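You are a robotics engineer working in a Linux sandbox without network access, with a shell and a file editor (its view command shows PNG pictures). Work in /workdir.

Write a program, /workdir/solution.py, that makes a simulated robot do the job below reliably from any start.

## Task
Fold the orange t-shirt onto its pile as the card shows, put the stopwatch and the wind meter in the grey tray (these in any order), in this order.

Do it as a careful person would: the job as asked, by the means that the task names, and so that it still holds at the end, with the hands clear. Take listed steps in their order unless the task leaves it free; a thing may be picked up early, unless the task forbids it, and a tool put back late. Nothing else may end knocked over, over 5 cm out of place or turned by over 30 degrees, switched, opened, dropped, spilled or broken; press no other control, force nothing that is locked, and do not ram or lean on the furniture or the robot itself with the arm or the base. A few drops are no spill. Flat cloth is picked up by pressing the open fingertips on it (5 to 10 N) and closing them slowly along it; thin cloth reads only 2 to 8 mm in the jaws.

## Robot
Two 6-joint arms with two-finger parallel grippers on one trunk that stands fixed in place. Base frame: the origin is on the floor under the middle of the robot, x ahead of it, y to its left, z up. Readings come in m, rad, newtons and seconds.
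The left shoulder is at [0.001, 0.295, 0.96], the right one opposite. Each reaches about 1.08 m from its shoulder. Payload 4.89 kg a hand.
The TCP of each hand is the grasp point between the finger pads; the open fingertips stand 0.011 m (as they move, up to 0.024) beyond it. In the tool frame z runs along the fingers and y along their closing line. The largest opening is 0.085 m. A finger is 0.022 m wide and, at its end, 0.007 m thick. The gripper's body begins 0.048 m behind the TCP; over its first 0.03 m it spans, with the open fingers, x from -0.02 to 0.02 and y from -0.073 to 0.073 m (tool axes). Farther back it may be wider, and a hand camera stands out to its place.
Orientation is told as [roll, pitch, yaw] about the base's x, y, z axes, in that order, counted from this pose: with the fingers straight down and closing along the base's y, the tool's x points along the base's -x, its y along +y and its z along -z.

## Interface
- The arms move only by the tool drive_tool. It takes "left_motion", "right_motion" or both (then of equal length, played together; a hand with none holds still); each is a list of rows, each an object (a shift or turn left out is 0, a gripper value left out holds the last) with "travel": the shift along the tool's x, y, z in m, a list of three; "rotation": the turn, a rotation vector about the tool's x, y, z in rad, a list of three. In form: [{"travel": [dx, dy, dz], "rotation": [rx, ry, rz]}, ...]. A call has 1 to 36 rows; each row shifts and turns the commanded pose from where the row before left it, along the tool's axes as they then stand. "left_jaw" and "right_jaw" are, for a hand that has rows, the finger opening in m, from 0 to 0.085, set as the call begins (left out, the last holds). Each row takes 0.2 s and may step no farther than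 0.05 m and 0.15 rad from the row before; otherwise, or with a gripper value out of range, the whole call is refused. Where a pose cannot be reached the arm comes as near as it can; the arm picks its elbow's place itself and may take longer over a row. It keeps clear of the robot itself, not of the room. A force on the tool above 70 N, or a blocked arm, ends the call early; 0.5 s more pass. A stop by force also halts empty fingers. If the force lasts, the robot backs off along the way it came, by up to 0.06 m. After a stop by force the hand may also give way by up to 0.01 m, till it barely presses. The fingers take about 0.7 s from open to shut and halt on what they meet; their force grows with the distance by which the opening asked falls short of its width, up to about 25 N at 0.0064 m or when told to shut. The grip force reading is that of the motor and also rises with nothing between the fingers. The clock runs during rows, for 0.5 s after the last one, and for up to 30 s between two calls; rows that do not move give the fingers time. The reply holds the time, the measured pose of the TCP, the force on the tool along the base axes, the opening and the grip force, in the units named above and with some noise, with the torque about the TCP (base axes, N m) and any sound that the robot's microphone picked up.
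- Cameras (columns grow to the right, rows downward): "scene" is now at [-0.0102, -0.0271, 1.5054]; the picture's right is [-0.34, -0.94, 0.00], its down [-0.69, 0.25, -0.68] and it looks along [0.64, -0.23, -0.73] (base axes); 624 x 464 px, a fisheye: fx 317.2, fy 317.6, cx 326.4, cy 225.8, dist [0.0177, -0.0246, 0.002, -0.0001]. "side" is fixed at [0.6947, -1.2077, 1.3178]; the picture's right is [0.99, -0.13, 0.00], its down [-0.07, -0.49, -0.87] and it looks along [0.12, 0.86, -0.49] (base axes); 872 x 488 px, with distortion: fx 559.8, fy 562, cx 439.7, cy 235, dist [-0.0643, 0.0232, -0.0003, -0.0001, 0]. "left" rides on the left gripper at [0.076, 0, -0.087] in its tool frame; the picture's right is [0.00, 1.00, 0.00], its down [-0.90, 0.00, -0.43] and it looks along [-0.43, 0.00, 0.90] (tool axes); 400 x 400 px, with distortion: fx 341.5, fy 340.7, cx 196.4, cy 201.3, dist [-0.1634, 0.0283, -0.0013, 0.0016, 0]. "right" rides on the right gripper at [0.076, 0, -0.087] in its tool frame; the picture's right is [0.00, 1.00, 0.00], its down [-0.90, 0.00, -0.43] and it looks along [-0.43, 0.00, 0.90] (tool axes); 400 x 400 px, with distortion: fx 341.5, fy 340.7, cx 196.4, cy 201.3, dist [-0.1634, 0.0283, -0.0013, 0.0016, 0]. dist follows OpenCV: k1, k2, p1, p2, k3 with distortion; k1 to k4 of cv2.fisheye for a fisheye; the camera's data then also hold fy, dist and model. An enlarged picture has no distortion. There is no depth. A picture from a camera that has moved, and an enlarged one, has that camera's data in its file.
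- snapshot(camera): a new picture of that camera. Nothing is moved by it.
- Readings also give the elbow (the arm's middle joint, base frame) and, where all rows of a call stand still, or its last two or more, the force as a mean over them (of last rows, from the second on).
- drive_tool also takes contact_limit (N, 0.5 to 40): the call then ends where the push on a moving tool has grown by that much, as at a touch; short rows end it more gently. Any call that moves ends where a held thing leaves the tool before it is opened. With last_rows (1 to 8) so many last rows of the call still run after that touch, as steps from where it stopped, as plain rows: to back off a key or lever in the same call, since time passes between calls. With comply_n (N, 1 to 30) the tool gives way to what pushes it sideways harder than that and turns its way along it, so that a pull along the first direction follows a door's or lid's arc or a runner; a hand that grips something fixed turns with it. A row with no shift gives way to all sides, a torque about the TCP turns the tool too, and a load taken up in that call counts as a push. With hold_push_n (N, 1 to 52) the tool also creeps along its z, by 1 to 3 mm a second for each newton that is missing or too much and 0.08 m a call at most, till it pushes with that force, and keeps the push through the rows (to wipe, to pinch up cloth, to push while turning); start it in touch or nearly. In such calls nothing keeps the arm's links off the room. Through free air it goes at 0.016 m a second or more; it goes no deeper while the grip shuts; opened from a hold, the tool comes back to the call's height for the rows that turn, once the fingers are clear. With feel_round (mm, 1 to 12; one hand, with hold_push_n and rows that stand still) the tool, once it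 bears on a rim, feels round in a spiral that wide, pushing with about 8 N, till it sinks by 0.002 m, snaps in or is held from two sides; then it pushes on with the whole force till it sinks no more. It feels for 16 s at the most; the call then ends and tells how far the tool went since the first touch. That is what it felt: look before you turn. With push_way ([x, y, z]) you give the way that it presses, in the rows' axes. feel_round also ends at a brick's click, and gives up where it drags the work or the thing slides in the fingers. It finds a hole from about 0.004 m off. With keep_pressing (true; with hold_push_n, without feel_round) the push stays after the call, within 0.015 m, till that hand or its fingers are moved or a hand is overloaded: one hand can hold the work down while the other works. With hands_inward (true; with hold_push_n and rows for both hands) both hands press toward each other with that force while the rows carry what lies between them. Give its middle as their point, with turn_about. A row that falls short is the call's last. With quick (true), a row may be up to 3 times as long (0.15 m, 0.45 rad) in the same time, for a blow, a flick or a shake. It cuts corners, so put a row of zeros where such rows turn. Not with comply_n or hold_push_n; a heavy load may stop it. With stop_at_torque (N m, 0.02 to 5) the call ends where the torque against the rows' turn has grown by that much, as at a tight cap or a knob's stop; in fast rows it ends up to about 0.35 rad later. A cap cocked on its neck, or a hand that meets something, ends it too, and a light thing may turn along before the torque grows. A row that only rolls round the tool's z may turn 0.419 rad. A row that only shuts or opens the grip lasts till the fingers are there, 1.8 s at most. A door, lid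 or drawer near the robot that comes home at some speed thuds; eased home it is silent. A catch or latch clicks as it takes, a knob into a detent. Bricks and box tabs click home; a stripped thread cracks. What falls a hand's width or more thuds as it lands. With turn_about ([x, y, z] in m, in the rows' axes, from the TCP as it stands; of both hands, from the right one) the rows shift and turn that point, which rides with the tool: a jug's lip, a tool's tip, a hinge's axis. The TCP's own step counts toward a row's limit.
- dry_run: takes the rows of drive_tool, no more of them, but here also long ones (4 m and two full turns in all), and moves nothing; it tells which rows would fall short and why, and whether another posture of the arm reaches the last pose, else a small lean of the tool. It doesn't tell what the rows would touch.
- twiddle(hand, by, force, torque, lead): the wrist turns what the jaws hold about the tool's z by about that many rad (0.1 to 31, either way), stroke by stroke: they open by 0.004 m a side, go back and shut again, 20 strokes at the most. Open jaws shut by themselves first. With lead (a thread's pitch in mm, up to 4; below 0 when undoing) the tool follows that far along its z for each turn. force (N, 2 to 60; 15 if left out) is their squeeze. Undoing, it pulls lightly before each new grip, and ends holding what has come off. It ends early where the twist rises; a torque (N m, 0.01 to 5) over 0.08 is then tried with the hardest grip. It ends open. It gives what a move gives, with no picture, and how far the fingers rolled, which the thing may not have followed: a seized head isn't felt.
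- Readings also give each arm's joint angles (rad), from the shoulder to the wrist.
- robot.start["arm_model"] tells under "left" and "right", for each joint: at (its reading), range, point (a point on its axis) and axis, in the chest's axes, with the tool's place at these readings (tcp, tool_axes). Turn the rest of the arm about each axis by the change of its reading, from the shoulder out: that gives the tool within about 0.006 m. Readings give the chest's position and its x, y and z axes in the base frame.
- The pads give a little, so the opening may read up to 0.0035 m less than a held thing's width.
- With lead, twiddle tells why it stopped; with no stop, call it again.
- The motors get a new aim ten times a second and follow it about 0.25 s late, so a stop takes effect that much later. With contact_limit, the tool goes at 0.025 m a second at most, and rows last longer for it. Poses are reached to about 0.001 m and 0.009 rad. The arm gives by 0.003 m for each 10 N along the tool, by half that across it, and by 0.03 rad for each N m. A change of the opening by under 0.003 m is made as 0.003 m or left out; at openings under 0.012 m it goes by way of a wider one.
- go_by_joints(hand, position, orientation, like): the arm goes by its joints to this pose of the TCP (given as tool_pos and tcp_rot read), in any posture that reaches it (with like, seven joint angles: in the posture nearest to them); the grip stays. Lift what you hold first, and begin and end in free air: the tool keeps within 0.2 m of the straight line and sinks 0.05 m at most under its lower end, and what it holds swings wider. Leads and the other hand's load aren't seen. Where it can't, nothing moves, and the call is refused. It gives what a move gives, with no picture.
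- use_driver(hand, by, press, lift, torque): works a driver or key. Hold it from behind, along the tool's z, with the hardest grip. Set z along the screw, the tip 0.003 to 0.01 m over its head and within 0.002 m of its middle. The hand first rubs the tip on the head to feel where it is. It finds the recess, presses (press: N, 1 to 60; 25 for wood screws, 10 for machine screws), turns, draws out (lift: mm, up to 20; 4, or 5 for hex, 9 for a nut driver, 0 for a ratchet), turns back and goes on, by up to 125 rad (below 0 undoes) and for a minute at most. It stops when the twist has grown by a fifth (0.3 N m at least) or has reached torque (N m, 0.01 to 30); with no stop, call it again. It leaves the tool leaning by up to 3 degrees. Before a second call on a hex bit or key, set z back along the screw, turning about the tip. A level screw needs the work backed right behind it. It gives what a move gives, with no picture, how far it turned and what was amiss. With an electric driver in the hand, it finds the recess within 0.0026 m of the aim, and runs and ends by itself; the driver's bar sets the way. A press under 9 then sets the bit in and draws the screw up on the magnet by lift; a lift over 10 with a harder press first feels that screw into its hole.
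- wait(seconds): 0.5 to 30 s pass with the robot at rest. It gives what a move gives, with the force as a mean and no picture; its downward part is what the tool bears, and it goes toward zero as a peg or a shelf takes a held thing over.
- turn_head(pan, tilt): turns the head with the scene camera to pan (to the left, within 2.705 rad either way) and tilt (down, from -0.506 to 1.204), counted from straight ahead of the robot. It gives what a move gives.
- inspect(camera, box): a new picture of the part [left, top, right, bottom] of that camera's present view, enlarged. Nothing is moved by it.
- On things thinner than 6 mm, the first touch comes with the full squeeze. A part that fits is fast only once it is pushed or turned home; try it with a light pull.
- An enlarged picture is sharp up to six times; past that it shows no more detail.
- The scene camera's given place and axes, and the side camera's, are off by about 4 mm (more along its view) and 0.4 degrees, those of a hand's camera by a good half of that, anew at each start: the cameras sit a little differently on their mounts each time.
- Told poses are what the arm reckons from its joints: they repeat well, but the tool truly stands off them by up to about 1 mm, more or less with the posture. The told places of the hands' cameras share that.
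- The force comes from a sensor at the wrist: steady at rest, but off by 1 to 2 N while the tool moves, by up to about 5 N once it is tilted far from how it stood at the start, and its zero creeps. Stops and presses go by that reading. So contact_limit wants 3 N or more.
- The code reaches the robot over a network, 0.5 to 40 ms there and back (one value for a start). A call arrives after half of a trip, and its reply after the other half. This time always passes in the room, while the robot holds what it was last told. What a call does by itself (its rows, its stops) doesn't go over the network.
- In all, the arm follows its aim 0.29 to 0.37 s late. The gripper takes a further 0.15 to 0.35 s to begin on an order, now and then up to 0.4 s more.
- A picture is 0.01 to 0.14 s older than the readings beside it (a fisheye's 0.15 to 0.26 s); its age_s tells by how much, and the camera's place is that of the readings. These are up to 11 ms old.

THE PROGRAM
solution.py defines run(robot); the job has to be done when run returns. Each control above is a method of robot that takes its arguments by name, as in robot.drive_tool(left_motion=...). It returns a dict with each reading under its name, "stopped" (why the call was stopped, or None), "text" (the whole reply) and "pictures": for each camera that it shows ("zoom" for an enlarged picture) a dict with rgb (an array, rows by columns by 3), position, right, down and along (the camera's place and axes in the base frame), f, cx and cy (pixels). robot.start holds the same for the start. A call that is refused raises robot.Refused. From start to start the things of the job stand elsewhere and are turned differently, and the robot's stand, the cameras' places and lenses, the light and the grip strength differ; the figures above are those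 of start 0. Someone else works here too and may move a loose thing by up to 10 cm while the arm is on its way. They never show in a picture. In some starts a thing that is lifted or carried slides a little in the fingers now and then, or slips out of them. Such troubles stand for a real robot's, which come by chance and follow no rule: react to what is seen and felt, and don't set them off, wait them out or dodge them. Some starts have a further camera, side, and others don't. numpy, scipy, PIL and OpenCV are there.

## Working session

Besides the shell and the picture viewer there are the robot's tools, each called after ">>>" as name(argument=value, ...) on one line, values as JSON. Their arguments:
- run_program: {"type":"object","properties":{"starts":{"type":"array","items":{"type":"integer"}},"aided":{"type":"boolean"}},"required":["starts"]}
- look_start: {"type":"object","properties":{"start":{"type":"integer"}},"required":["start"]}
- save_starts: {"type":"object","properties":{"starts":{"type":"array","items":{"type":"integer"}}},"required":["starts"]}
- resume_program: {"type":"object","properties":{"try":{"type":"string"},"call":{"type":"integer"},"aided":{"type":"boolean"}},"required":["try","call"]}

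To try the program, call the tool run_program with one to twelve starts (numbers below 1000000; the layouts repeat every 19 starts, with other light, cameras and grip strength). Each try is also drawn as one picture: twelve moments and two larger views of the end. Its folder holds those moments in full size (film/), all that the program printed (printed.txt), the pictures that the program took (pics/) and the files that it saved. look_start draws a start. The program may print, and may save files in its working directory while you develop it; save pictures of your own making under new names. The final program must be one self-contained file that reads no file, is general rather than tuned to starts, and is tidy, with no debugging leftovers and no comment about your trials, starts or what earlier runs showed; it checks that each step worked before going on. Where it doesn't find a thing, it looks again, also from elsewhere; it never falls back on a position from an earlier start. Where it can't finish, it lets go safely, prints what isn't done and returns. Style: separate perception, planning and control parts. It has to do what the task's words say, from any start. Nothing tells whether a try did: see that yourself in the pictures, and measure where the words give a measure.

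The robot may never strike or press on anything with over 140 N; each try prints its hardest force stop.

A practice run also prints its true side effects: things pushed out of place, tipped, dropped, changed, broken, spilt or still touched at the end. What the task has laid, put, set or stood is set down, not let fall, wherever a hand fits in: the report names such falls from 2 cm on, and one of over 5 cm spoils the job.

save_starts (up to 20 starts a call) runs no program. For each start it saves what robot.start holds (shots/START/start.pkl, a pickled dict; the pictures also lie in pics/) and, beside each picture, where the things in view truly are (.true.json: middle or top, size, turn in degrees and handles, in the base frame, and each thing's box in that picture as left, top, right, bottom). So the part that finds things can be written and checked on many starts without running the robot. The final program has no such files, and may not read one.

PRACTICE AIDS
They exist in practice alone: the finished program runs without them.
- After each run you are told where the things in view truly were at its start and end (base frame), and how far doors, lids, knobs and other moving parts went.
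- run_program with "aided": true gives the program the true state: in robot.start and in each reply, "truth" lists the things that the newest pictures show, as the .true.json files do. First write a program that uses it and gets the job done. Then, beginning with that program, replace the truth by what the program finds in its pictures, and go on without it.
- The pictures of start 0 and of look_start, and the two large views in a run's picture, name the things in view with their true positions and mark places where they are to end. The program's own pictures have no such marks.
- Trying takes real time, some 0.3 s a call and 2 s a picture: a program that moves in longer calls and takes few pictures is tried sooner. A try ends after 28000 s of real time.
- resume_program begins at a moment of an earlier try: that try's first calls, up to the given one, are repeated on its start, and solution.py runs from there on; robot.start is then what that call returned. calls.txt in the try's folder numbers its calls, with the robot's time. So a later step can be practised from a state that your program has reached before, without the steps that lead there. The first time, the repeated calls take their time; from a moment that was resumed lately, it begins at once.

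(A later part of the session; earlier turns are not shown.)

```bash
cd /workdir && cat src/a_geom.py src/b_see.py
```

```text
import collections
import copy
import itertools
import re

import cv2
import numpy as np
from scipy.optimize import least_squares
from scipy.spatial.transform import Rotation

HANDS = ("left", "right")
UP = np.array([0.0, 0.0, 1.0])
TOOL_DOWN = np.diag([-1.0, 1.0, -1.0])
TIP = 0.024                      # shut fingertips beyond the TCP
FINGER_WIDTH = 0.022
FINGER_THICKNESS = 0.007
WIDE_OPEN = 0.085
CAMERA_PLACE = np.array([0.076, 0.0, -0.087])

SHIRT, PILE, TRAY, STOPWATCH, WIND_METER = "t-shirt", "pile", "tray", "stopwatch", "wind meter"
SIZES = {SHIRT: (0.49, 0.365, 0.003), PILE: (0.244, 0.215, 0.041), TRAY: (0.14, 0.14, 0.025),
         STOPWATCH: (0.055, 0.055, 0.018), WIND_METER: (0.10, 0.04, 0.019)}     # length, width, height
SLEEVES = (0.18, 0.55)           # the band from one sleeve's end to the other's
TRAY_WALL, TRAY_FLOOR = 0.005, 0.004


class Trouble(Exception):
    """A step did not work and trying again did not help."""


# --------------------------------------------------------------------------
# Geometry and the arms' model
# --------------------------------------------------------------------------

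def other(hand):
    return HANDS[hand == "left"]


def dot(a, b):
    return (a * b).sum(-1)


def unit(a):
    a = np.asarray(a, float)
    return a / np.linalg.norm(a, axis=-1, keepdims=True)


def flat(a):
    return np.asarray(a, float) * [1, 1, 0]


def distance(a, b):
    """The level distance between points."""
    return np.linalg.norm(flat(a - b), axis=-1)


def left_of(a):
    return a[..., [1, 0, 2]] * [-1, 1, 0]


def heading(a):
    return np.arctan2(a[..., 1], a[..., 0])


def direction(angle):
    angle = np.asarray(angle, float)
    return np.stack([np.cos(angle), np.sin(angle), 0 * angle], -1)


def wrap(angle):
    return (angle + np.pi) % (2 * np.pi) - np.pi


class Frame:
    """A level frame on the table: a point and a direction ahead."""

    def __init__(self, origin, angle):
        self.origin, self.angle = np.array(origin, float), float(angle)
        self.ahead = direction(self.angle)
        self.left = left_of(self.ahead)

    def at(self, ahead, left=0.0, up=0.0):
        return self.origin + ahead * self.ahead + left * self.left + up * UP

    def local(self, points):
        offset = np.asarray(points) - self.origin
        return np.stack([offset @ self.ahead, offset @ self.left], -1)

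    def moved(self, ahead=0.0, left=0.0, turn=0.0):
        return Frame(self.at(ahead, left), self.angle + turn)

    def toward(self, goal, share):
        return Frame(self.origin + share * flat(goal.origin - self.origin),
                     self.angle + share * wrap(goal.angle - self.angle))

    def facing(self, angle, step):
        """The frame turned by whole steps so that it points most nearly along `angle`."""
        return self.moved(turn=step * np.round(wrap(angle - self.angle) / step))

    def grid(self, length, width, count=7):
        """Points that cover a rectangle about the origin."""
        steps = np.linspace(-0.5, 0.5, count)
        return self.at(length * steps[:, None, None], width * steps[:, None]).reshape(-1, 3)

    def outside(self, points, length, width):
        """How far points lie outside a rectangle about the origin."""
        return np.linalg.norm(np.maximum(np.abs(self.local(points)) - [length / 2, width / 2], 0), axis=-1)


def footprints(points, things, margin):
    """Whether points lie within `margin` of any of the things, given as frames by their names."""
    near = np.zeros(np.shape(points)[:-1], bool)
    for name, frame in things.items():
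        near |= frame.outside(points, *SIZES[name][:2]) <= margin
        if name == SHIRT:
            near |= frame.moved((SIZES[SHIRT][0] - SLEEVES[0]) / 2).outside(points, *SLEEVES) <= margin
    return near


def grip_frame(line, lean=0.0, pitch=0.0, flip=1):
    """Tool axes for fingers that close across the level `line`.

    `pitch` tips the fingers along the line, `lean` to its left; `flip` turns
    the hand by half a turn about them.
    """
    lean = np.asarray(lean, float)[..., None]
    pitch = np.asarray(pitch, float)[..., None]
    side = left_of(line)
    y = (side * np.cos(lean) + UP * np.sin(lean)) * flip
    z = (side * np.sin(lean) - UP * np.cos(lean)) * np.cos(pitch) + line * np.sin(pitch)
    y = np.broadcast_to(y, z.shape)
    return np.stack([np.cross(y, z), y, z], -1)


def tip_length(opening):
    """How far the fingertips stand beyond the TCP at this opening."""
    return 0.0245 - 0.0135 * (opening / WIDE_OPEN) ** 2.2


def tip_pose(tip, axes, opening=0.0):
    """The pose that puts the point between the fingertips at `tip`."""
    return tip - tip_length(opening) * axes[:, 2], axes


def standing(point, axes, opening):
    """The pose whose lowest fingertip is level with `point`, the fingers on either side of it."""
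    return tip_pose(point + tip_sag(axes, opening) * UP, axes, opening)


def shifted(pose, shift):
    return pose[0] + shift, pose[1]


def tip_sag(axes, opening):
    """How far the lowest fingertip corner lies under the point between the tips."""
    return abs(axes[2, 0]) * FINGER_WIDTH / 2 + abs(axes[2, 1]) * (opening / 2 + FINGER_THICKNESS)


class Arm:
    """Closed-form model of one arm (elbow up), with its links as capsules."""

    RADII = np.array([0.06, 0.062, 0.045, 0.045, 0.045, 0.045, 0.028, 0.022, 0.014])

    def __init__(self, model, chest):
        points, axes = np.array(model["point"]), np.array(model["axis"])
        normal = axes[1]
        self.base = points[0] + chest
        self.sign = -np.sign(axes[0][2])
        self.upper = np.linalg.norm(np.cross(points[3] - points[1], normal))
        self.fore = np.linalg.norm(np.cross(points[4] - points[3], normal))
        self.wrist_offset = (points[5] - points[0]) @ normal
        self.upper_offset = (points[1] - points[0]) @ normal
        self.wrist = abs((points[6] - points[5]) @ axes[5])
        self.tool = abs((np.array(model["tcp"]) - points[5]) @ axes[6])
        self.roll_limit = min(np.abs(model["range"][6]).min(), np.pi) - 0.12

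    def solve(self, p, axes):
        """Spare reach outward and inward, the two last joint angles and the links at the given poses."""
        p = np.broadcast_to(p, axes.shape[:-1])
        x, y, z = axes[..., 0], axes[..., 1], axes[..., 2]
        centre = p - self.tool * z
        out = centre - self.base
        radius = np.hypot(out[..., 0], out[..., 1])
        ahead = direction(heading(out) - np.arcsin(np.clip(self.wrist_offset / radius, -1, 1)))
        side = left_of(ahead)
        link = unit(np.cross(z, side))
        wrist2 = centre - self.wrist * link
        wrist1 = wrist2 - self.wrist_offset * side
        far, high = dot(wrist1 - self.base, ahead), (wrist1 - self.base)[..., 2]
        span = np.hypot(far, high)
        bend = np.arccos(np.clip((span**2 - self.upper**2 - self.fore**2) / (2 * self.upper * self.fore), -1, 1))
        rise = np.arctan2(far, high) - np.arctan2(self.fore * np.sin(bend), self.upper + self.fore * np.cos(bend))
        elbow = self.base + self.upper * (np.sin(rise)[..., None] * ahead + np.cos(rise)[..., None] * UP)
        shift = self.upper_offset * side
        links = [(self.base + shift, elbow + shift), (elbow + 1.1 * shift, elbow), (elbow, wrist1),
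                 (wrist1 - 0.02 * np.sign(self.wrist_offset) * side, wrist2), (wrist2 - 0.02 * link, centre),
                 (centre - 0.02 * z, p - 0.125 * z), (p - 0.075 * z - 0.035 * y, p - 0.075 * z + 0.035 * y),
                 (p - 0.11 * z, p - 0.095 * z + 0.078 * x), (p - 0.07 * z, p)]
        return {"reach": self.upper + self.fore - span,
                "room": span - 0.18,
                "swing": np.arcsin(np.clip(dot(z, side), -1, 1)),
                "roll": np.arctan2(-dot(y, link), -dot(x, link)),
                "links": np.stack([np.stack(ends, -2) for ends in links], -3)}

    def spheres(self, p, axes, opening):
        """Rows of centre and radius that enclose the arm and its fingers."""
        fingers = [[p + axes @ [0, side * (opening / 2 + out), z] for out, z in ((0.016, -0.06), (0.006, tip_length(opening) - 0.005))]
                   for side in (-1, 1)]
        links = np.concatenate([self.solve(p, axes)["links"][:-2], fingers, [[self.base, self.base - 0.17 * UP]]])
        centres = links[:, :1] + (links[:, 1:] - links[:, :1]) * np.linspace(0, 1, 9)[:, None]
        radii = np.r_[self.RADII[:5] + 0.012, self.RADII[5:7], 0.014, 0.014, 0.075]
        return np.column_stack([centres.reshape(-1, 3), radii.repeat(9)])


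def gap(state_a, state_b):
    """The least distance between the two arms."""
    a, b = state_a["links"], state_b["links"]
    along = np.linspace(0, 1, 7)[:, None]
    points = (a[..., :1, :] + (a[..., 1:, :] - a[..., :1, :]) * along)[..., :, None, :, :]
    start = b[..., None, :, :1, :]
    axis = b[..., None, :, 1:, :] - start
    foot = np.clip(dot(points - start, axis) / dot(axis, axis), 0, 1)[..., None]
    apart = np.linalg.norm(points - start - foot * axis, axis=-1).min(-1)
    return (apart - Arm.RADII[:, None] - Arm.RADII).min((-1, -2))


def lowest(state):
    """The height of the arm's lowest part, the fingers apart."""
    return (state["links"][..., :-1, :, 2].min(-1) - Arm.RADII[:-1]).min(-1)


# --------------------------------------------------------------------------
# Perception
# --------------------------------------------------------------------------

def project(picture, points):
    """The pixels at which a picture shows points of the base frame."""
    offset = points - np.asarray(picture["position"])
    depth = np.maximum(offset @ np.asarray(picture["along"]), 1e-3)
    x, y = offset @ np.asarray(picture["right"]) / depth, offset @ np.asarray(picture["down"]) / depth
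    k = picture.get("dist")
    if k is not None and picture.get("model") == "fisheye":
        radius = np.hypot(x, y) + 1e-9
        angle = np.arctan(radius)
        scale = angle * np.polyval([*k[3::-1], 1], angle**2) / radius
        x, y = x * scale, y * scale
    elif k is not None:
        square = np.minimum(x * x + y * y, 1.5)
        scale = 1 + k[0] * square + k[1] * square**2 + k[4] * square**3
        x, y = (x * scale + 2 * k[2] * x * y + k[3] * (square + 2 * x * x),
                y * scale + k[2] * (square + 2 * y * y) + 2 * k[3] * x * y)
    return picture["f"] * x + picture["cx"], picture.get("fy", picture["f"]) * y + picture["cy"]


class TopView:
    """A map of the level plane through `centre`, drawn from pictures; the table's white is 1."""

    def __init__(self, centre, half, cell, pictures):
        steps = np.arange(-half, half, cell)
        x, y = np.meshgrid(centre[0] - steps, centre[1] - steps, indexing="ij")
        self.points, self.cell = np.stack([x, y, np.full_like(x, centre[2])], -1), cell
        self.centre = np.array(centre, float)
        self.rgb, self.sharpness = np.zeros(self.points.shape, "f4"), np.zeros(x.shape)
        for picture in pictures:
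            self.add(picture)

    @property
    def seen(self):
        return self.sharpness > 0

    def add(self, picture):
        """Draw in what a picture shows better than the earlier ones, leaving out what the arms hide."""
        rgb, eye = picture["rgb"].astype("f4"), np.asarray(picture["position"])
        light = rgb.min(-1)
        white = np.maximum(np.median(rgb[light >= np.percentile(light, 80)], axis=0), 170)
        column, row = (a.astype("f4") for a in project(picture, self.points))
        rays = unit(self.points - eye)
        facing = rays @ np.asarray(picture["along"])
        shown = (facing > 0.55) & (column > 2) & (column < rgb.shape[1] - 3) & (row > 2) & (row < rgb.shape[0] - 3)
        for *centre, radius in picture["arms"]:
            shown &= rays @ (centre - eye) < np.sqrt(max(dot(centre - eye, centre - eye) - radius**2, 0))
        sharpness = shown * facing * rays[..., 2] / (self.centre[2] - eye[2])
        better = sharpness > self.sharpness
        self.rgb[better] = cv2.remap(rgb / white, column, row, cv2.INTER_LINEAR)[better]
        self.sharpness[better] = sharpness[better]

    def without(self, mask):
        """A copy of the map that does not show the cells of `mask`."""
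        view = copy.copy(self)
        view.rgb, view.sharpness = self.rgb * ~mask[..., None], self.sharpness * ~mask
        return view

    def space(self, mask):
        """How far each cell lies inside a mask."""
        return cv2.distanceTransform(np.pad(mask, 1).astype("u1"), cv2.DIST_L2, 5)[1:-1, 1:-1] * self.cell

    def depth(self, mask):
        """How far each cell lies inside a mask or, below 0, outside it."""
        return self.space(mask) - self.space(~mask)

    def hull(self, mask):
        """The convex hull of a mask's largest patch."""
        corners = cv2.convexHull(cv2.findNonZero(max(self.blobs(mask, 0.05, np.inf), key=np.sum).astype("u1")))
        return cv2.fillConvexPoly(np.zeros(mask.shape, "u1"), corners, 1) > 0

    def cells(self, points):
        """The indices of the cells in which points lie."""
        index = np.round((self.points[0, 0] - points)[..., :2] / self.cell).astype(int)
        return tuple(np.moveaxis(index.clip(0, len(self.points) - 1), -1, 0))

    def morph(self, mask, how, size):
        kernel = cv2.getStructuringElement(cv2.MORPH_ELLIPSE, (round(size / self.cell) | 1,) * 2)
        return cv2.morphologyEx(mask.astype("u1"), how, kernel) > 0

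    def blobs(self, mask, least, most):
        """The patches of a mask, holes filled, whose area lies between the bounds; the most central first."""
        patches = []
        for contour in cv2.findContours(mask.astype("u1"), cv2.RETR_EXTERNAL, cv2.CHAIN_APPROX_NONE)[0]:
            if least < cv2.contourArea(contour) * self.cell**2 < most:
                patches.append(cv2.drawContours(np.zeros(mask.shape, "u1"), [contour], 0, 1, -1) > 0)
        return sorted(patches, key=lambda patch: distance(self.middle(patch), self.centre))

    def middle(self, patch):
        return self.points[patch].mean(0)

    def outline(self, patch):
        """The points of a patch's border, but for those where the view ends."""
        inner, seen = (self.morph(mask, cv2.MORPH_ERODE, size * self.cell) for mask, size in ((patch, 3), (self.seen, 7)))
        return self.points[patch & ~inner & seen]

    def colour(self, name):
        """Where the map has the colour of the thing named."""
        red, green, blue = np.moveaxis(self.rgb, -1, 0)
        if name == STOPWATCH:
            return (green - blue > 0.22 * green + 0.04) & (green > 0.76 * red) & (green < 1.15 * red)
        if name == WIND_METER:
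            return (green - red > 0.15 * green + 0.03) & (green - blue > 0.1 * green)
        orange = (red - blue > 0.22 * (red + green + blue)) & (red > 0.25) & (green < 0.75 * red)
        return self.morph(orange, cv2.MORPH_OPEN, 3 * self.cell)

    def small_things(self):
        """Where the stopwatch and the wind meter are, with a margin."""
        mask = self.morph(self.colour(STOPWATCH) | self.colour(WIND_METER), cv2.MORPH_CLOSE, 0.03)
        return self.morph(mask, cv2.MORPH_DILATE, 0.01)

    def bare(self):
        """Where the map shows nothing but the table's white, in light or shade."""
        return (self.rgb.min(-1) > 0.72) & (np.ptp(self.rgb, axis=-1) < 0.16)


def fit_box(outline, angle):
    """The middle of a folded shape that points about along `angle`, with its length and width."""
    def misfit(trial):
        local = Frame(outline[0], trial).local(outline)
        edges = np.percentile(local, [4, 96], axis=0)
        return np.minimum(np.abs(local[:, None] - edges).min((1, 2)), 0.012).mean()

    frame = Frame(outline[0], min(angle + np.radians(np.arange(-25, 25, 0.25)), key=misfit))
    local = frame.local(outline)
    low, high = np.percentile(local, [4, 96], axis=0)
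    x, y = (local - (low + high) / 2).T
    sides, ends = np.abs(x) < 0.4 * (high - low)[0], np.abs(y) < 0.4 * (high - low)[1]
    right, left = np.median(local[sides & (y < 0), 1]), np.median(local[sides & (y > 0), 1])
    near, far = np.median(local[ends & (x < 0), 0]), np.percentile(local[ends & (x > 0), 0], 92)
    return frame.moved((near + far) / 2, (left + right) / 2), far - near, left - right


def find_shirt(view):
    """The middle of the spread shirt, pointing to the collar; it is measured from the hem and the side seams."""
    for patch in view.blobs(view.colour(SHIRT), 0.14, 0.28):
        points, orange = view.points[view.seen][::23], patch[view.seen][::23]
        trials = [Frame(view.middle(patch), angle).moved(-0.024) for angle in np.radians(np.arange(0, 360, 3))]
        frame = max(trials, key=lambda trial: np.mean(footprints(points, {SHIRT: trial}, 0.0) == orange))
        for _ in range(2):
            x, y = frame.local(view.outline(patch)).T
            hem = np.median(x[(x < x.min() + 0.05) & (np.abs(y) < 0.14)])
            body = (x > hem + 0.03) & (x < hem + 0.24)
            sides = [body & (side * y > 0.1) for side in (-1, 1)]
            if min(side.sum() for side in sides) < 20:
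                return None
            slope, offset = np.mean([np.polyfit(x[side] - hem, y[side], 1) for side in sides], 0)
            frame = frame.moved(hem, offset, np.arctan(slope))
        return frame.moved(SIZES[SHIRT][0] / 2)


def find_pile(view):
    """The pile's middle, pointing to the collars: away from the print, which lies toward the fold."""
    for patch in view.blobs(view.colour(PILE), 0.035, 0.09):
        white = view.morph(patch, cv2.MORPH_ERODE, 0.02) & (view.rgb[..., 2] > 0.45)
        outline = view.outline(patch)
        if white.any() and len(outline) * view.cell > 0.55:
            return fit_box(outline, heading(view.middle(patch) - view.middle(white)))[0]


def find_small(view, name):
    """The middle of the wind meter, pointing along it, or of the stopwatch, pointing to its buttons."""
    length, width, _ = SIZES[name]
    mask = view.morph(view.colour(name), cv2.MORPH_CLOSE, 0.024)
    for patch in view.blobs(mask, 0.35 * length * width, 2 * length * width):
        middle, sides, angle = cv2.minAreaRect(view.points[patch][:, :2].astype("f4"))
        if abs(max(sides) - length) > 0.025 or min(sides) > width + 0.025:
            continue
        frame = Frame([*middle, view.centre[2]], np.radians(angle + 90 * (sides[1] > sides[0])))
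        if name == STOPWATCH:
            ring = np.abs(distance(view.points, frame.origin) - width / 2 - 0.003) < 0.003
            buttons = ring & view.seen & (view.rgb.max(-1) < 0.33)
            if buttons.any():
                frame = Frame(frame.origin, heading(view.middle(buttons) - frame.origin))
        return frame


def find_tray(view):
    """The tray's middle, square with its walls: four dark bands between a light floor and the table."""
    band, half = 3.5 * view.cell, SIZES[TRAY][0] / 2 - 0.005 + 2 * view.cell
    contents = view.small_things()
    light, shown = view.rgb.max(-1), view.seen & ~contents
    steps = np.arange(-int(0.115 / view.cell), int(0.115 / view.cell) + 1) * view.cell
    offsets = -np.stack(np.meshgrid(steps, steps, [0], indexing="ij"), -1)[:, :, 0]

    def mean_over(image, weights):
        return cv2.filter2D(image.astype("f4"), -1, (weights / weights.sum()).astype("f4"))

    def lightness(weights, power=1):
        return (mean_over(light**power * shown, weights) + 0.05 * 0.8**power) / (mean_over(shown, weights) + 0.05)

    middle = distance(offsets, 0) < 0.035
    floor = lightness(middle)
    grey = mean_over((np.ptp(view.rgb, axis=-1) < 0.14) & view.seen | contents, middle) > 0.9
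    blemish = np.sqrt(np.maximum(lightness(middle, 2) - floor**2, 0)) + 0.1 * distance(view.points, view.centre)

    def best_at(angle):
        contrasts = []
        for wall in angle + np.arange(4) * np.pi / 2:
            out, along = np.moveaxis(Frame([0, 0, 0], wall).local(offsets), -1, 0)
            outer, inner = (lightness(np.maximum(1 - 2 * np.abs((out - half) / band - side), 0) * (np.abs(along) < 0.055))
                            for side in (0.5, -0.5))
            contrasts.append(np.minimum(outer, floor + 0.1) - inner)
        score = grey * (0.7 * np.min(contrasts, 0) + 0.3 * np.mean(contrasts, 0) - 0.7 * blemish)
        return score.max(), angle, view.points.reshape(-1, 3)[score.argmax()]

    rough = max(map(best_at, np.radians(np.arange(0, 90, 5))), key=lambda fit: fit[0])
    score, angle, place = max(map(best_at, rough[1] + np.radians(np.arange(-3, 4))), key=lambda fit: fit[0])
    if score > 0.11 - 12 * view.cell:
        return Frame(place, angle)


def find(name, view):
    """The frame of the thing named, or None where the map does not show it."""
    if name in (STOPWATCH, WIND_METER):
        return find_small(view, name)
    return {SHIRT: find_shirt, PILE: find_pile, TRAY: find_tray}[name](view)


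def glimpse(name, view):
    """Where the thing named may be, though the map shows it only roughly or in part."""
    if name == TRAY:
        frame = find_tray(view)
        return frame and frame.origin
    length, width, _ = SIZES[name]
    mask = view.colour(name) if name in (SHIRT, PILE) else view.morph(view.colour(name), cv2.MORPH_CLOSE, 0.024)
    for patch in view.blobs(mask, (0.5 if name == SHIRT else 0.33) * length * width, 1.8 * length * width):
        return view.middle(patch)


def measure_fold(view, angle):
    """The middle, length and width of the folded cloth in view, and how far any of it sticks out at the sides."""
    for patch in view.blobs(view.colour(SHIRT), 0.035, 0.3):
        outline = view.outline(patch)
        frame, length, width = fit_box(outline, angle)
        return frame, length, width, np.abs(frame.local(outline)[:, 1]).max() - width / 2
    raise Trouble("the shirt is not where it was laid")


def place_in_hand(view, name, grip):
    """How far along the grip's line the middle of the thing in the fingers lies, from its end under the camera."""
    along, across = grip.local(view.points[view.morph(view.colour(name), cv2.MORPH_OPEN, 0.003)]).T
    offsets = along[np.abs(across) < 0.013] - SIZES[name][0] / 2
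    offsets = offsets[np.abs(offsets) < 0.03]
    return offsets.max() if len(offsets) else 0.0


def tray_has_gone(view, tray):
    """Whether a partial view lacks a wall of the tray: a dark band with a lighter one outside it."""
    shown = view.seen & ~view.small_things()
    for wall in np.arange(4) * np.pi / 2:
        out, along = np.moveaxis(tray.moved(turn=wall).moved(SIZES[TRAY][0] / 2).local(view.points), -1, 0)
        outer, inner = (view.rgb[shown & (np.abs(along) < 0.06) & (np.abs(out - place) < 0.006)].max(-1)
                        for place in (0.008, -0.009))
        if min(len(outer), len(inner)) * view.cell**2 > 2e-4 and np.percentile(outer, 75) < np.percentile(inner, 25) + 0.2:
            return True
    return False
```

```bash
cd /workdir && cat src/c_plan.py
```

```text
# --------------------------------------------------------------------------
# Planning
# --------------------------------------------------------------------------

ARM_GAP = 0.035
PINCH_PITCH = 0.44               # the most that a pinching hand may be tipped
FOLD_WIDTH = 0.194
Z_OVERRUN = 0.025                # how far past the far fold line the hands go when they lay the Z
CROSS_FOLD = -0.015              # the cross fold's place, from the strip's middle toward the collar
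TOP_HALF = 0.255                 # from the cross fold to the collar
CROSS_INSET = 0.045              # the cross fold is pinched this far in from the edges, to take the flaps along
HEM_PINCH, TOP_PINCH = -0.223, 0.187      # where a side's fold line is pinched, from the shirt's middle
SIDE_OPENING, CROSS_OPENING = 0.036, 0.06
PILE_SPIN = 0.022                # how far off its middle the pile is pushed to turn by 1 rad in a metre


class Track:
    """The way of one hand's fingertips, with the tilts wanted and how much each matters."""

    def __init__(self, tips, line, lean=0.0, pitch=0.0, firm_lean=0.5, firm_pitch=0.3, steady=(1.5, 1.5)):
        self.tips, self.steady = np.array(tips, float), steady
        count = len(self.tips)
        self.line = np.broadcast_to(line, (count, 3)).copy()
        self.want = np.array([np.broadcast_to(v, count) for v in (lean, pitch)], float)
        self.firm = np.array([np.broadcast_to(v, count) for v in (firm_lean, firm_pitch)], float)


class Plan:
    """Poses for each hand at each key of a motion."""

    def __init__(self, tracks, axes, flips, cost, slack):
        self.tips = {h: tracks[h].tips for h in tracks}
        self.axes, self.flips, self.cost, self.slack = axes, flips, cost, slack
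        self.easy = slack > -0.002 and cost < 4
        self.first = None

    def poses(self, start, stop=None, opening=0.0):
        return {h: [tip_pose(*key, opening) for key in zip(self.tips[h][start:stop], self.axes[h][start:stop])]
                for h in self.tips}


def fit_tilts(arms, tracks, flips, floor, pinches, steps):
    """Tilt the hands as little as will keep them in reach, off the table and apart.

    The first `pinches` keys are pinches. With two of them, the hands are
    taken to come one after the other, so they may overlap at key 0.
    """
    hands = list(tracks)
    want = np.array([tracks[h].want for h in hands])
    firm = np.array([tracks[h].firm for h in hands])
    steady = np.array([tracks[h].steady for h in hands])[..., None]

    def evaluate(x):
        tilts = x.reshape(x.shape[:-1] + want.shape)
        axes, states, slack = {}, {}, []
        for i, h in enumerate(hands):
            lean, pitch = tilts[..., i, 0, :], tilts[..., i, 1, :]
            axes[h] = grip_frame(tracks[h].line, lean, pitch, flips[h])
            state = states[h] = arms[h].solve(tracks[h].tips - TIP * axes[h][..., 2], axes[h])
            slack += [state["reach"] - 0.012, state["room"], lowest(state) - floor,
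                      0.1 * (arms[h].roll_limit - np.abs(np.unwrap(state["roll"]))),
                      0.1 * (1.25 - np.abs(state["swing"])),
                      0.1 * (PINCH_PITCH - np.abs(pitch[..., :pinches]))]
        if len(hands) == 2:
            slack.append((gap(*states.values()) - ARM_GAP)[..., max(pinches - 1, 0):])
        return tilts - want, axes, np.concatenate(slack, -1)

    def residuals(x):
        off, _, slack = evaluate(x)
        shape = x.shape[:-1] + (-1,)
        return np.concatenate([300 * np.minimum(slack, 0), (firm * off).reshape(shape),
                               (steady * np.diff(off)).reshape(shape)], -1)

    def jacobian(x):
        values = residuals(np.vstack([x, x + 1e-4 * np.eye(len(x))]))
        return (values[1:] - values[0]).T / 1e-4

    x = least_squares(residuals, want.ravel(), jacobian, max_nfev=steps, ftol=2e-3).x
    _, axes, slack = evaluate(x)
    return Plan(tracks, axes, flips, 0.5 * (residuals(x) ** 2).sum(), slack.min())


def best_plan(arms, choices, floor, pinches=2):
    """The cheapest plan among several sets of tracks, each hand turned either way round.

    A choice is (tracks, first). With two hands, key 0 is the pinch of the hand
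    `first` and key 1 that of the other, for which the first may lean aside.
    """
    trials = []
    for tracks, first in choices:
        usable = []
        for h, track in tracks.items():
            alone = [fit_tilts(arms, {h: track}, {h: flip}, floor, pinches, 8) for flip in (1, -1)]
            least = min(plan.cost for plan in alone)
            usable.append([plan.flips[h] for plan in alone if plan.cost < 2 * least + 1])
        for flips in itertools.product(*usable):
            flips = dict(zip(tracks, flips))
            trials.append((fit_tilts(arms, tracks, flips, floor, pinches, 6).cost, tracks, flips, first))
    trials.sort(key=lambda trial: trial[0])
    plans = []
    for _, tracks, flips, first in trials[:3]:
        plans.append(fit_tilts(arms, tracks, flips, floor, pinches, 40))
        plans[-1].first = first
        if plans[-1].cost < 0.3:
            break
    return min(plans, key=lambda plan: plan.cost)


def after_pinch(tracks, first):
    """Prefix the tracks with the key at which the hand `first` pinches alone."""
    out = {}
    for h, track in tracks.items():
        keys = np.r_[0, np.arange(len(track.tips))]
        out[h] = Track(track.tips[keys], track.line[keys], *track.want[:, keys], *track.firm[:, keys])
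        out[h].want[0, :2] = 0
        out[h].firm[0, :2] = 20, (0.6 if h == first else 20)
    return out, first


def reach_along(arm, start, way, limit):
    """How far from `start` along the level `way` the hand stays within `limit` of its shoulder."""
    offset = flat(start - arm.base)
    return np.sqrt(max(limit**2 - (offset @ left_of(way)) ** 2, 0)) - offset @ way


def lift_and_lay(hands, start, goal, span, way, lift, lay):
    """Tracks for two hands that hold a fold line: lift it, carry it and lay it down.

    `start` and `goal` stand midway between the hands and point to the second
    one. `lift` has rows of (share of the carry, height); `lay` has rows of
    (place, height, lean, firmness), the place counted toward the goal's side `way`.
    """
    progress, rise = np.array(lift, float).T
    place, height, lean, firm = np.array(lay, float).T
    laid = goal.origin + np.outer(way * place, goal.left) + np.outer(height, UP)
    lifted = start.origin + np.outer(progress, flat(laid[0] - start.origin)) + np.outer(rise, UP)
    lines = direction(start.angle + np.r_[progress, np.ones(len(lay))] * wrap(goal.angle - start.angle))
    lean, firm = np.r_[0 * rise, -way * lean], np.r_[0.3 + 0 * rise, firm]
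    return {h: Track(np.vstack([lifted, laid]) + sign * span / 2 * lines, lines, lean, 0, firm, 0.25)
            for h, sign in zip(hands, (-1, 1))}


def sides_in_tracks(arms, shirt, strip, side, hem_hand):
    """Lift the shirt by one side's fold line and lay it down in a Z, both sides folded to its back.

    `shirt` and `strip` are the shirt's frames before and after; `side` is 1 for
    its left fold line as seen from the hem, -1 for its right.
    """
    top_hand = other(hem_hand)
    low = HEM_PINCH
    high = min(TOP_PINCH + 0.02, reach_along(arms[top_hand], shirt.at(0, side * FOLD_WIDTH / 2), shirt.ahead, 1.012))
    start, goal = (frame.moved((low + high) / 2, side * FOLD_WIDTH / 2) for frame in (shirt, strip))
    lift = [(0, 0), (0, 0.06), (0.03, 0.15), (0.2, 0.26), (0.45, 0.35), (0.7, 0.39)]
    turn = -FOLD_WIDTH - Z_OVERRUN
    lay = [(0.0, 0.39, 0, 0.4), (-0.035, 0.36, 0, 0.4), (-0.13, 0.275, 0, 0.4), (turn, 0.222, 0, 0.4),
           (turn, 0.197, 0, 0.4), (-0.15, 0.147, 0.15, 0.4), (-0.09, 0.087, 0.3, 0.4), (-0.04, 0.04, 0.45, 0.4),
           (-0.01, 0.014, 0.5, 0.4), (0.025, 0.016, 0.5, 0.4), (0.03, 0.11, 0.3, 0.2)]
    return lift_and_lay((hem_hand, top_hand), start, goal, high - low, side, lift, lay)


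def halve_tracks(strip, pile, edges, span, depth):
    """Lift the strip by its cross fold till both halves hang, and lay them on the pile, the hem half underneath.

    `strip` is a frame at the strip's middle; `edges` are the hands for its
    right and left edge. The fold lies `depth` deep in the fingers.
    """
    fold, goal = strip.moved(CROSS_FOLD), Frame(pile.at(-0.119, 0, SIZES[PILE][2]), pile.angle)
    hang = TOP_HALF - depth
    top = SIZES[PILE][2] + hang + 0.04
    keys = [(fold, 0, 0, 0.3), (fold, 0.05, 0, 0.3), (fold.moved(-0.02), 0.2, 0, 0.3)]
    keys += [(fold.moved(-0.02).toward(goal.moved(TOP_HALF), share), top, 0, 0.3) for share in (0, 0.35, 0.7, 1)]
    lay = [(hang, hang, 0.1, 0.3), (0.8 * hang, 0.86 * hang, 0.25, 0.3), (0.5 * hang, 0.58 * hang, 0.5, 0.3),
           (0.06, 0.075, 0.7, 0.4), (0.02, 0.035, 0.9, 0.5), (0.0, 0.016, 1.0, 0.7),
           (-0.035 - depth, 0.024, 1.0, 0.7), (-0.045 - depth, 0.1, 0.7, 0.2)]
    keys += [(goal.moved(ahead + depth), *rest) for ahead, *rest in lay]
    frames, heights, lean, firm = zip(*keys)
    return {h: Track([f.at(0, sign * span / 2, z) for f, z in zip(frames, heights)], [f.left for f in frames],
                     -np.array(lean), 0, firm, 0.25) for h, sign in zip(edges, (-1, 1))}


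def plan_sides_in(arms, shirt, strip, side, hem_hand):
    tracks = sides_in_tracks(arms, shirt, strip, side, hem_hand)
    return best_plan(arms, [after_pinch(tracks, hem_hand)], shirt.origin[2] + 0.01)


def plan_halving(arms, strip, width, pile, edges):
    tracks = halve_tracks(strip, pile, edges, width - 2 * CROSS_INSET, (CROSS_OPENING - SIDE_OPENING) / 2)
    return best_plan(arms, [after_pinch(tracks, first) for first in HANDS], strip.origin[2] + 0.015)


def strain(arm, points, limit):
    """How awkward points are for an arm: 0 well within its reach, 1 at the inner or at the outer `limit`."""
    far = distance(np.array(points), arm.base)
    return max(0, (far.max() - limit) / 0.07 + 1, (0.42 - far.min()) / 0.07)


def handiest(arms, points):
    """The hand for which the points are least awkward."""
    return min(HANDS, key=lambda h: strain(arms[h], points, 0.7) + 5 * strain(arms[h], points, 1.0))


def slide_way(start, goal):
    """The frames through which the pile is slid: straight out of its place first, and only then turning."""
    out = start.moved(np.clip(start.local(goal.origin)[0] / 2, -0.09, 0))
    return [start] + [out.toward(goal, share) for share in np.linspace(0, 1, 7)]


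Layout = collections.namedtuple("Layout", "strip side hem_hand pile edges")


def layouts(arms, shirt, home, clearance):
    """Places for the strip and for the pile at which both hands can work on them, the easiest first.

    `clearance` tells how much free table there is round points.
    """
    def uncrossed(hands, way):
        """Whether the second hand can stand along `way` from the first without the arms crossing."""
        return way @ unit(arms[hands[1]].base - arms[hands[0]].base) > -0.15

    length, strips, piles = SIZES[SHIRT][0], [], []
    turns = np.radians([0, 30, -30, 45, -45, 60, -60, 75, -75, 90, -90])
    starts = {(side, hem): [strain(arms[h], [shirt.at(place, side * FOLD_WIDTH / 2)], 1.03)
                            for h, place in ((hem, HEM_PINCH), (other(hem), TOP_PINCH))] for side in (1, -1) for hem in HANDS}
    for turn, ahead, left in itertools.product(turns, np.arange(0, 0.13, 0.015), np.arange(-0.42, 0.43, 0.035)):
        strip = shirt.moved(ahead - length / 2, left, turn).moved(length / 2)
        if clearance(strip.grid(length, FOLD_WIDTH)).min() < -0.02:
            continue
        for (side, hem), edges in itertools.product(starts, (HANDS, HANDS[::-1])):
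            if max(starts[side, hem]) < 1 and uncrossed((hem, other(hem)), strip.ahead) and uncrossed(edges, strip.left):
                across = side * np.array([[FOLD_WIDTH / 2], [-FOLD_WIDTH / 2 - Z_OVERRUN]])
                strains = [strain(arms[h], strip.at(place, across), 1.085)
                           for h, place in ((hem, HEM_PINCH), (other(hem), TOP_PINCH))]
                strains += [strain(arms[h], [strip.at(CROSS_FOLD, y)], 1.01) for h, y in zip(edges, (-0.05, 0.05))]
                if max(strains) < 1:
                    cost = np.square(starts[side, hem] + strains).sum() + abs(turn) + 2 * abs(left) + 5 * ahead
                    strips.append((cost, strip, side, hem, edges))
    for turn, ahead, left in itertools.product(turns, np.arange(0, 0.33, 0.015), np.arange(-0.39, 0.4, 0.03)):
        pile = home.moved(-ahead, left, turn)
        for edges in (HANDS, HANDS[::-1]):
            strains = [strain(arms[h], pile.at(np.array([[-0.1], [0.136]]), y), 1.095) for h, y in zip(edges, (-0.05, 0.05))]
            if max(strains) < 1 and uncrossed(edges, pile.left) and clearance(pile.grid(0.17, 0.15)).min() > 0:
                cost = 2 * np.square(strains).sum() + 2 * abs(turn) + 4 * abs(left) + ahead
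                piles.append((cost + 10 * np.mean(clearance(pile.grid(*SIZES[PILE][:2])) < 0), pile, edges))
    strips, piles = (sorted(options, key=lambda option: option[0])[:600] for options in (strips, piles))
    swept = [np.vstack([f.grid(*SIZES[PILE][:2]) for f in slide_way(home, pile)[::2] + [pile]]) for _, pile, _ in piles]
    pairs = [(a[0] + b[0], i, j) for i, a in enumerate(strips) for j, b in enumerate(piles) if a[4] == b[2]]
    for _, i, j in sorted(pairs):
        (_, strip, side, hem, edges), pile = strips[i], piles[j][1]
        if strip.outside(swept[j], length, FOLD_WIDTH).min() > 0.04:
            yield Layout(strip, side, hem, pile, edges)


def choose_layout(arms, shirt, home, clearance):
    """The easiest layout for which both folds can be planned in full."""
    sides, halves = {}, {}
    for layout in layouts(arms, shirt, home, clearance):
        key = layout[:3]
        if key not in sides:
            sides[key] = plan_sides_in(arms, shirt, *key).easy
        if sides[key] and halves.get(layout[3:], True):
            halves[layout[3:]] = plan_halving(arms, layout.strip, FOLD_WIDTH, layout.pile, layout.edges).easy
            if halves[layout[3:]]:
                return layout
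        if len(sides) + len(halves) > 40:
            break
    raise Trouble("there is no place where both hands can fold the shirt")


def half_span(name):
    return np.hypot(*SIZES[name][:2]) / 2


def elbow_room(points, shirt, home, layout):
    """How far points lie outside the room that the folding takes."""
    lanes = [shirt.toward(layout.strip, share).outside(points, SIZES[SHIRT][0], FOLD_WIDTH) - 0.05
             for share in np.linspace(0, 1, 5)]
    lanes += [frame.outside(points, *SIZES[PILE][:2]) - 0.18 for frame in slide_way(home, layout.pile)]
    return np.min(lanes, 0)


def free_spot(view, free, passable, start, size, arms):
    """The nearest place in easy reach of one of the arms, with `size` of free table round it and a straight way to it."""
    easy = np.any([np.abs(distance(view.points, arm.base) - 0.65) < 0.21 for arm in arms], 0)
    spots = view.points[(view.space(free) > size) & easy]
    spots = spots[np.argsort(distance(spots, start.origin))]
    lines = start.origin + (spots - start.origin)[:, None] * np.linspace(0, 1, 30)[:, None]
    way = view.space(passable)
    clear = way[view.cells(lines)].min(-1) > min(size, way[view.cells(start.origin)]) - 0.02
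    if clear.any():
        return Frame([*spots[clear][0][:2], start.origin[2]], start.angle)


def pushed(wall, offset, length):
    """Shift (ahead, left) and turn of the pile in its own frame when it is pushed by `length`.

    The push goes at the angle `wall` from its ahead, and `offset` to the left of its middle.
    """
    turn = -length * offset / PILE_SPIN
    chord = length * np.sinc(turn / 2 / np.pi)
    return chord * np.cos(wall + turn / 2), chord * np.sin(wall + turn / 2), turn


def lining_up_pushes(pile, home, clearance):
    """The best push against each wall, the best first: what it gains, its wall, its offset and the pile's way.

    They bring the pile square and in line behind its home, and never nearer to what it might hit.
    """
    offsets, lengths = np.linspace(-0.065, 0.065, 53), np.arange(0, 0.3, 0.002)
    body = Frame([0, 0, 0], 0).grid(*SIZES[PILE][:2], 5)
    margin = 0.07 if abs(wrap(pile.angle - home.angle)) > 0.4 else 0.04      # room for the fingers in later pushes
    found = []
    for wall in (0, np.pi / 2, -np.pi / 2):
        ahead, left, turn = (a[..., None] for a in pushed(wall, offsets[:, None], lengths))
        middle, way = pile.at(ahead, left), direction(pile.angle + turn)
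        room = clearance(middle[..., None, :] + body[:, :1] * way + body[:, 1:2] * left_of(way))
        crowded = np.maximum(margin - room, 0).sum(-1)
        barred = np.maximum.accumulate(crowded > np.minimum.accumulate(crowded, -1) + 0.02, -1)
        x, y = np.moveaxis(home.local(middle), -1, 0)
        twist = np.abs(wrap(pile.angle + turn[..., 0] - home.angle))
        misses = 0.5 * np.maximum(twist, 0.03) + 0.5 * np.abs(y) + 3 * np.maximum(x + 0.05 + 0.1 * twist, 0)
        i, j = np.unravel_index((misses + 10 * barred + 0.01 * lengths).argmin(), misses.shape)
        steps = [pile.moved(*pushed(wall, offsets[i], length)) for length in np.linspace(0, lengths[j], 8)]
        found.append((misses[0, 0] - misses[i, j], wall, offsets[i], steps))
    return sorted(found, key=lambda push: -push[0])


def plan_push(arms, hand, wall, offset, way):
    """The narrow sides of the open fingers come down behind a wall of the pile and push it along its way."""
    frames = [f.moved(turn=wall) for f in way]
    back, aside, low = -(SIZES[PILE][wall != 0] + FINGER_WIDTH) / 2, np.clip(offset, -0.045, 0.045), 0.0055
    tips = [frames[0].at(back - 0.025, aside, height) for height in (0.03, low)] + [f.at(back, aside, low) for f in frames]
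    tips += [frames[-1].at(back - 0.02, aside, low + 0.005), frames[-1].at(back - 0.025, aside, 0.1)]
    track = Track(tips, [f.ahead for f in frames[:1] * 2 + frames + frames[-1:] * 2], 0, 0.22, 30, 3)
    return fit_tilts(arms, {hand: track}, {hand: 1}, way[0].origin[2] + 0.008, 0, 40)


def next_push(arms, hand, pile, home, clearance):
    """The plan of the next push toward home, and where it leaves the pile; None if no push would help.

    A push from behind may slant and turn a little; till that will do, the pile is lined up.
    """
    (ahead, left), turn = pile.local(home.origin), wrap(home.angle - pile.angle)
    slant = 0.17 * max(ahead, 0)
    if abs(left) > slant + 0.007 or abs(turn) > 0.1:
        for gain, wall, offset, way in lining_up_pushes(pile, home, clearance):
            plan = plan_push(arms, hand, wall, offset, way)
            landing = Frame(plan.tips[hand][0], pile.angle + wall).grid(0.03, 0.11)
            if gain > 0.015 and plan.slack > -0.004 and clearance(landing).min() > 0:
                return plan, way[-1]
    if ahead > 0.006 and abs(turn) < 0.4:
        bend = np.clip(turn / ahead, -2.5, 2.5)
        goal = pile.moved(ahead, np.clip(left, -slant, slant), bend * ahead)
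        return plan_push(arms, hand, 0, -bend * PILE_SPIN, [pile.toward(goal, share) for share in np.linspace(0, 1, 5)]), goal


def plan_slide(arms, hand, way):
    """The open fingertips press on the middle of the pile and take it along its way."""
    tips = [f.at(0, 0, SIZES[PILE][2]) for f in way]
    choices = [({hand: Track(tips, direction([f.angle + turn for f in way]), 0, 0, 30, 0.4)}, hand) for turn in (0, np.pi / 2)]
    return best_plan(arms, choices, way[0].origin[2] + 0.01, len(way))


def grips(name, start, goal, pile):
    """Ways to hold a thing, each a frame between the fingers at the start and one at the goal.

    The tray is held by a wall away from the pile, the wind meter across its
    body and the stopwatch across its case, beside the buttons.
    """
    if name == TRAY:
        ends = start, goal.facing(start.angle, np.pi / 2)
        pairs = [[f.moved(turn=k * np.pi / 2).moved(0, (SIZES[TRAY][0] - TRAY_WALL) / 2) for f in ends] for k in range(4)]
        return sorted(pairs, key=lambda pair: -min(pile.outside(f.origin, *SIZES[PILE][:2]) for f in pair))[:3]
    starts = [start.moved(turn=turn) for turn in ((0,) if name == WIND_METER else (0, 0.3, -0.3))]
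    return [(grip, goal.facing(grip.angle, np.pi)) for grip in starts]


def plan_carry(arms, hand, name, start, goal, pile):
    """A level way to the goal, round the near side of the pile, with the handiest grip and a steady tilt."""
    choices = []
    for first, last in grips(name, start, goal, pile):
        way = [first.toward(last, share) for share in np.linspace(0, 1, 3 + int(distance(first.origin, last.origin) / 0.05))]
        tips = np.array([f.origin for f in way])
        for _ in range(0 if name == TRAY else 30):
            tips[1:-1] -= 0.01 * (pile.outside(tips[1:-1], *SIZES[PILE][:2]) < 0.085)[:, None] * pile.ahead
        choices.append(({hand: Track(tips, [f.ahead for f in way], 0, 0, 1.0, 0.4, (30, 30))}, hand))
    return best_plan(arms, choices, start.origin[2], 0)


def carry_heights(points, things):
    """How high a small thing is carried at each point: just off the table, and just over the things it passes."""
    heights = [(frame.outside(points, *SIZES[name][:2]) < 0.15) * (SIZES[name][2] + 0.011) for name, frame in things.items()]
    return np.max(heights, 0, initial=0.014)


def in_tray(tray, name, frame):
    """Whether the thing named lies within the tray's walls."""
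    length, width = SIZES[name][:2] if name == WIND_METER else 0.7 * np.array(SIZES[name][:2])
    return np.abs(tray.local(frame.grid(length, width, 2))).max() < SIZES[TRAY][0] / 2 - TRAY_WALL + 0.003


def stowed_beside(tray, wind_meter, stopwatch):
    """Whether the stopwatch lies in the tray, and not on the wind meter."""
    return in_tray(tray, STOPWATCH, stopwatch) and wind_meter.outside(stopwatch.origin, *SIZES[WIND_METER][:2]) > 0.018


def wind_meter_place(tray, stopwatch):
    """The wind meter lies along the wall farthest from the stopwatch, with just room for a finger."""
    return tray.facing(heading(stopwatch.origin - tray.origin) + np.pi / 2, np.pi / 2).moved(0, 0.029)


def stopwatch_place(tray, wind_meter):
    """The roomiest place beside the wind meter, and the room that the stopwatch leaves there."""
    spots = tray.grid(0.08, 0.08, 41)
    room = np.minimum(SIZES[TRAY][0] / 2 - TRAY_WALL - np.abs(tray.local(spots)).max(-1),
                      wind_meter.outside(spots, *SIZES[WIND_METER][:2]))
    best = np.argmax(room - 0.2 * distance(spots, tray.origin))
    return Frame(spots[best], wind_meter.angle + np.pi / 2), room[best] - SIZES[STOPWATCH][0] / 2


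def subdivide(start, keys, step, turn):
    """Equally long lists of poses, one for each hand, with small steps between them."""
    poses, now = {h: [] for h in keys}, dict(start)
    for targets in zip(*keys.values()):
        goal = dict(zip(keys, targets))
        spin = {h: Rotation.from_matrix(now[h][1].T @ goal[h][1]).as_rotvec() for h in keys}
        size = max(max(np.linalg.norm(goal[h][0] - now[h][0]) / step, np.linalg.norm(spin[h]) / turn) for h in keys)
        count = max(1, int(np.ceil(size)))
        for h in keys:
            for share in np.arange(1, count + 1) / count:
                poses[h].append((now[h][0] + share * (goal[h][0] - now[h][0]),
                                 now[h][1] @ Rotation.from_rotvec(share * spin[h]).as_matrix()))
        now = goal
    return poses


def rest_pose(arm):
    """A pose high up and out to the side, clear of the work and of the head's view."""
    outward = direction(1.2 * np.sign(arm.base[1]))
    return arm.base + 0.42 * outward + 0.2 * UP, grip_frame(outward)


def drawn_back(pose, level):
    """The pose drawn back along the fingers till it is no lower than about `level`."""
    return shifted(pose, pose[1][:, 2] * max(level - pose[0][2], 0) / min(pose[1][2, 2], -0.7))


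def swung_out(arm, pose):
    """The pose turned about the shoulder, away from the other arm."""
    turn = Rotation.from_rotvec(0.35 * np.sign(arm.base[1]) * UP).as_matrix()
    return arm.base + turn @ (pose[0] - arm.base), turn @ pose[1]


def glide(arm, start, goal, level):
    """Poses from start to goal: straight, but round the shoulder, above `level`, the wrist turning the way it can."""
    def split(axes):
        axis = np.cross(-UP, axes[:, 2])
        swing = axis / max(np.linalg.norm(axis), 1e-9) * np.arccos(np.clip(-axes[2, 2], -1, 1))
        return swing, heading(-Rotation.from_rotvec(-swing).apply(axes[:, 0]))

    share = np.linspace(0, 1, 11)[:, None]
    ends = np.array([start[0], drawn_back(goal, level)[0]])
    (near, far), (first, last) = distance(ends, arm.base), heading(ends - arm.base)
    sweep, along = np.clip(abs(last - first), 1e-3, 3), share[:, 0]
    out = np.sin(sweep) / (np.sin((1 - along) * sweep) / near + np.sin(along * sweep) / far)
    out, angle = np.maximum(out, min(near, far, 0.45)), first + along * (last - first)
    height = np.interp(along, [0, 1], np.maximum(ends[:, 2], level))
    (swing0, twist0), (swing1, twist1) = split(start[1]), split(goal[1])
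    swings = Rotation.from_rotvec(swing0 + share * (swing1 - swing0))
    options = []
    for extra in (0, -2 * np.pi, 2 * np.pi):
        twists = Rotation.from_rotvec((twist0 + share * (wrap(twist1 - twist0) + extra)) * UP)
        axes = (swings * twists).as_matrix() @ TOOL_DOWN
        points = flat(arm.base) + out[:, None] * direction(angle) + np.outer(height, UP)
        for _ in range(3):
            state = arm.solve(points, axes)
            points -= np.maximum(0.008 - state["reach"], 0)[:, None] * direction(angle)
            points += np.maximum(-state["room"], 0)[:, None] * (direction(angle) + UP)
        options.append((np.abs(np.unwrap(state["roll"])).max(), points, axes))
    _, points, axes = min(options, key=lambda option: option[0])
    return list(zip(points, axes)) + [goal]


def free_ways(arms, now, goals, rests, level):
    """Ways to `goals` on which the arms keep apart: together, in turn, from outside or by way of their `rests`."""
    def schedule(stages):
        ways, at = {h: [] for h in HANDS}, dict(now)
        for stage in stages:
            moves = {h: glide(arms[h], at[h], pose, level) for h, pose in stage.items()}
            count = len(next(iter(moves.values())))
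            for h in HANDS:
                ways[h] += moves.get(h, [at[h]] * count)
            at.update(stage)
        dense = subdivide(now, ways, 0.04, 0.2)
        states = [arms[h].solve(*map(np.array, zip(*dense[h]))) for h in HANDS]
        moving = {h: ways[h] for h in HANDS if any(h in stage for stage in stages)}
        return gap(*states).min(), moving

    orders = [[goals]]
    if len(goals) == 2:
        orders += [[{h: goals[h]}, {other(h): goals[other(h)]}] for h in HANDS]
        orders += [[{h: rests[h]}, {other(h): goals[other(h)]}, {h: goals[h]}] for h in HANDS]
    outside = {h: swung_out(arms[h], drawn_back(goals[h], level)) for h in goals}
    orders += [[outside, goals], [{h: rests[h] for h in goals}, outside, goals]]
    clear = min(ARM_GAP - 0.006, gap(*(arms[h].solve(*now[h]) for h in HANDS)) - 0.003)
    best = (0.018, None)
    for order in orders:
        least, ways = schedule(order)
        if least >= clear:
            return ways
        best = max(best, (least, ways), key=lambda option: option[0])
    return best[1]


def view_pose(arm, state, centre, height, along=None):
    """A pose from which the hand's camera sees `centre` from `height` above, clear of the fingers.

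    With `along`, the picture's rows run that way. It is given after a measure of how awkward it is.
    """
    out = heading(centre - arm.base)
    if along is None:
        yaws = out + np.radians(np.arange(-90, 91, 15))
    else:
        yaws = heading(along) + np.radians([-100, -90, -80, 80, 90, 100])
    yaw, lean, pitch = (a.ravel() for a in np.meshgrid(yaws, *[np.radians(np.arange(-45, 46, 5))] * 2))
    axes = grip_frame(direction(yaw), lean, pitch)
    sight = axes @ unit([-0.28, 0, 0.96])
    points = centre + sight * height / sight[:, 2:] - axes @ CAMERA_PLACE
    solved = arm.solve(points, axes)
    cost = (np.arccos(-sight[:, 2]) + 0.04 * np.abs(solved["roll"] - state["roll"])
            + 50 * np.maximum(0.02 - np.minimum(solved["reach"], solved["room"]), 0)
            + 10 * np.maximum(np.abs(solved["roll"]) - arm.roll_limit, 0))
    best = np.argmin(cost)
    return cost[best], (points[best], axes[best])
```

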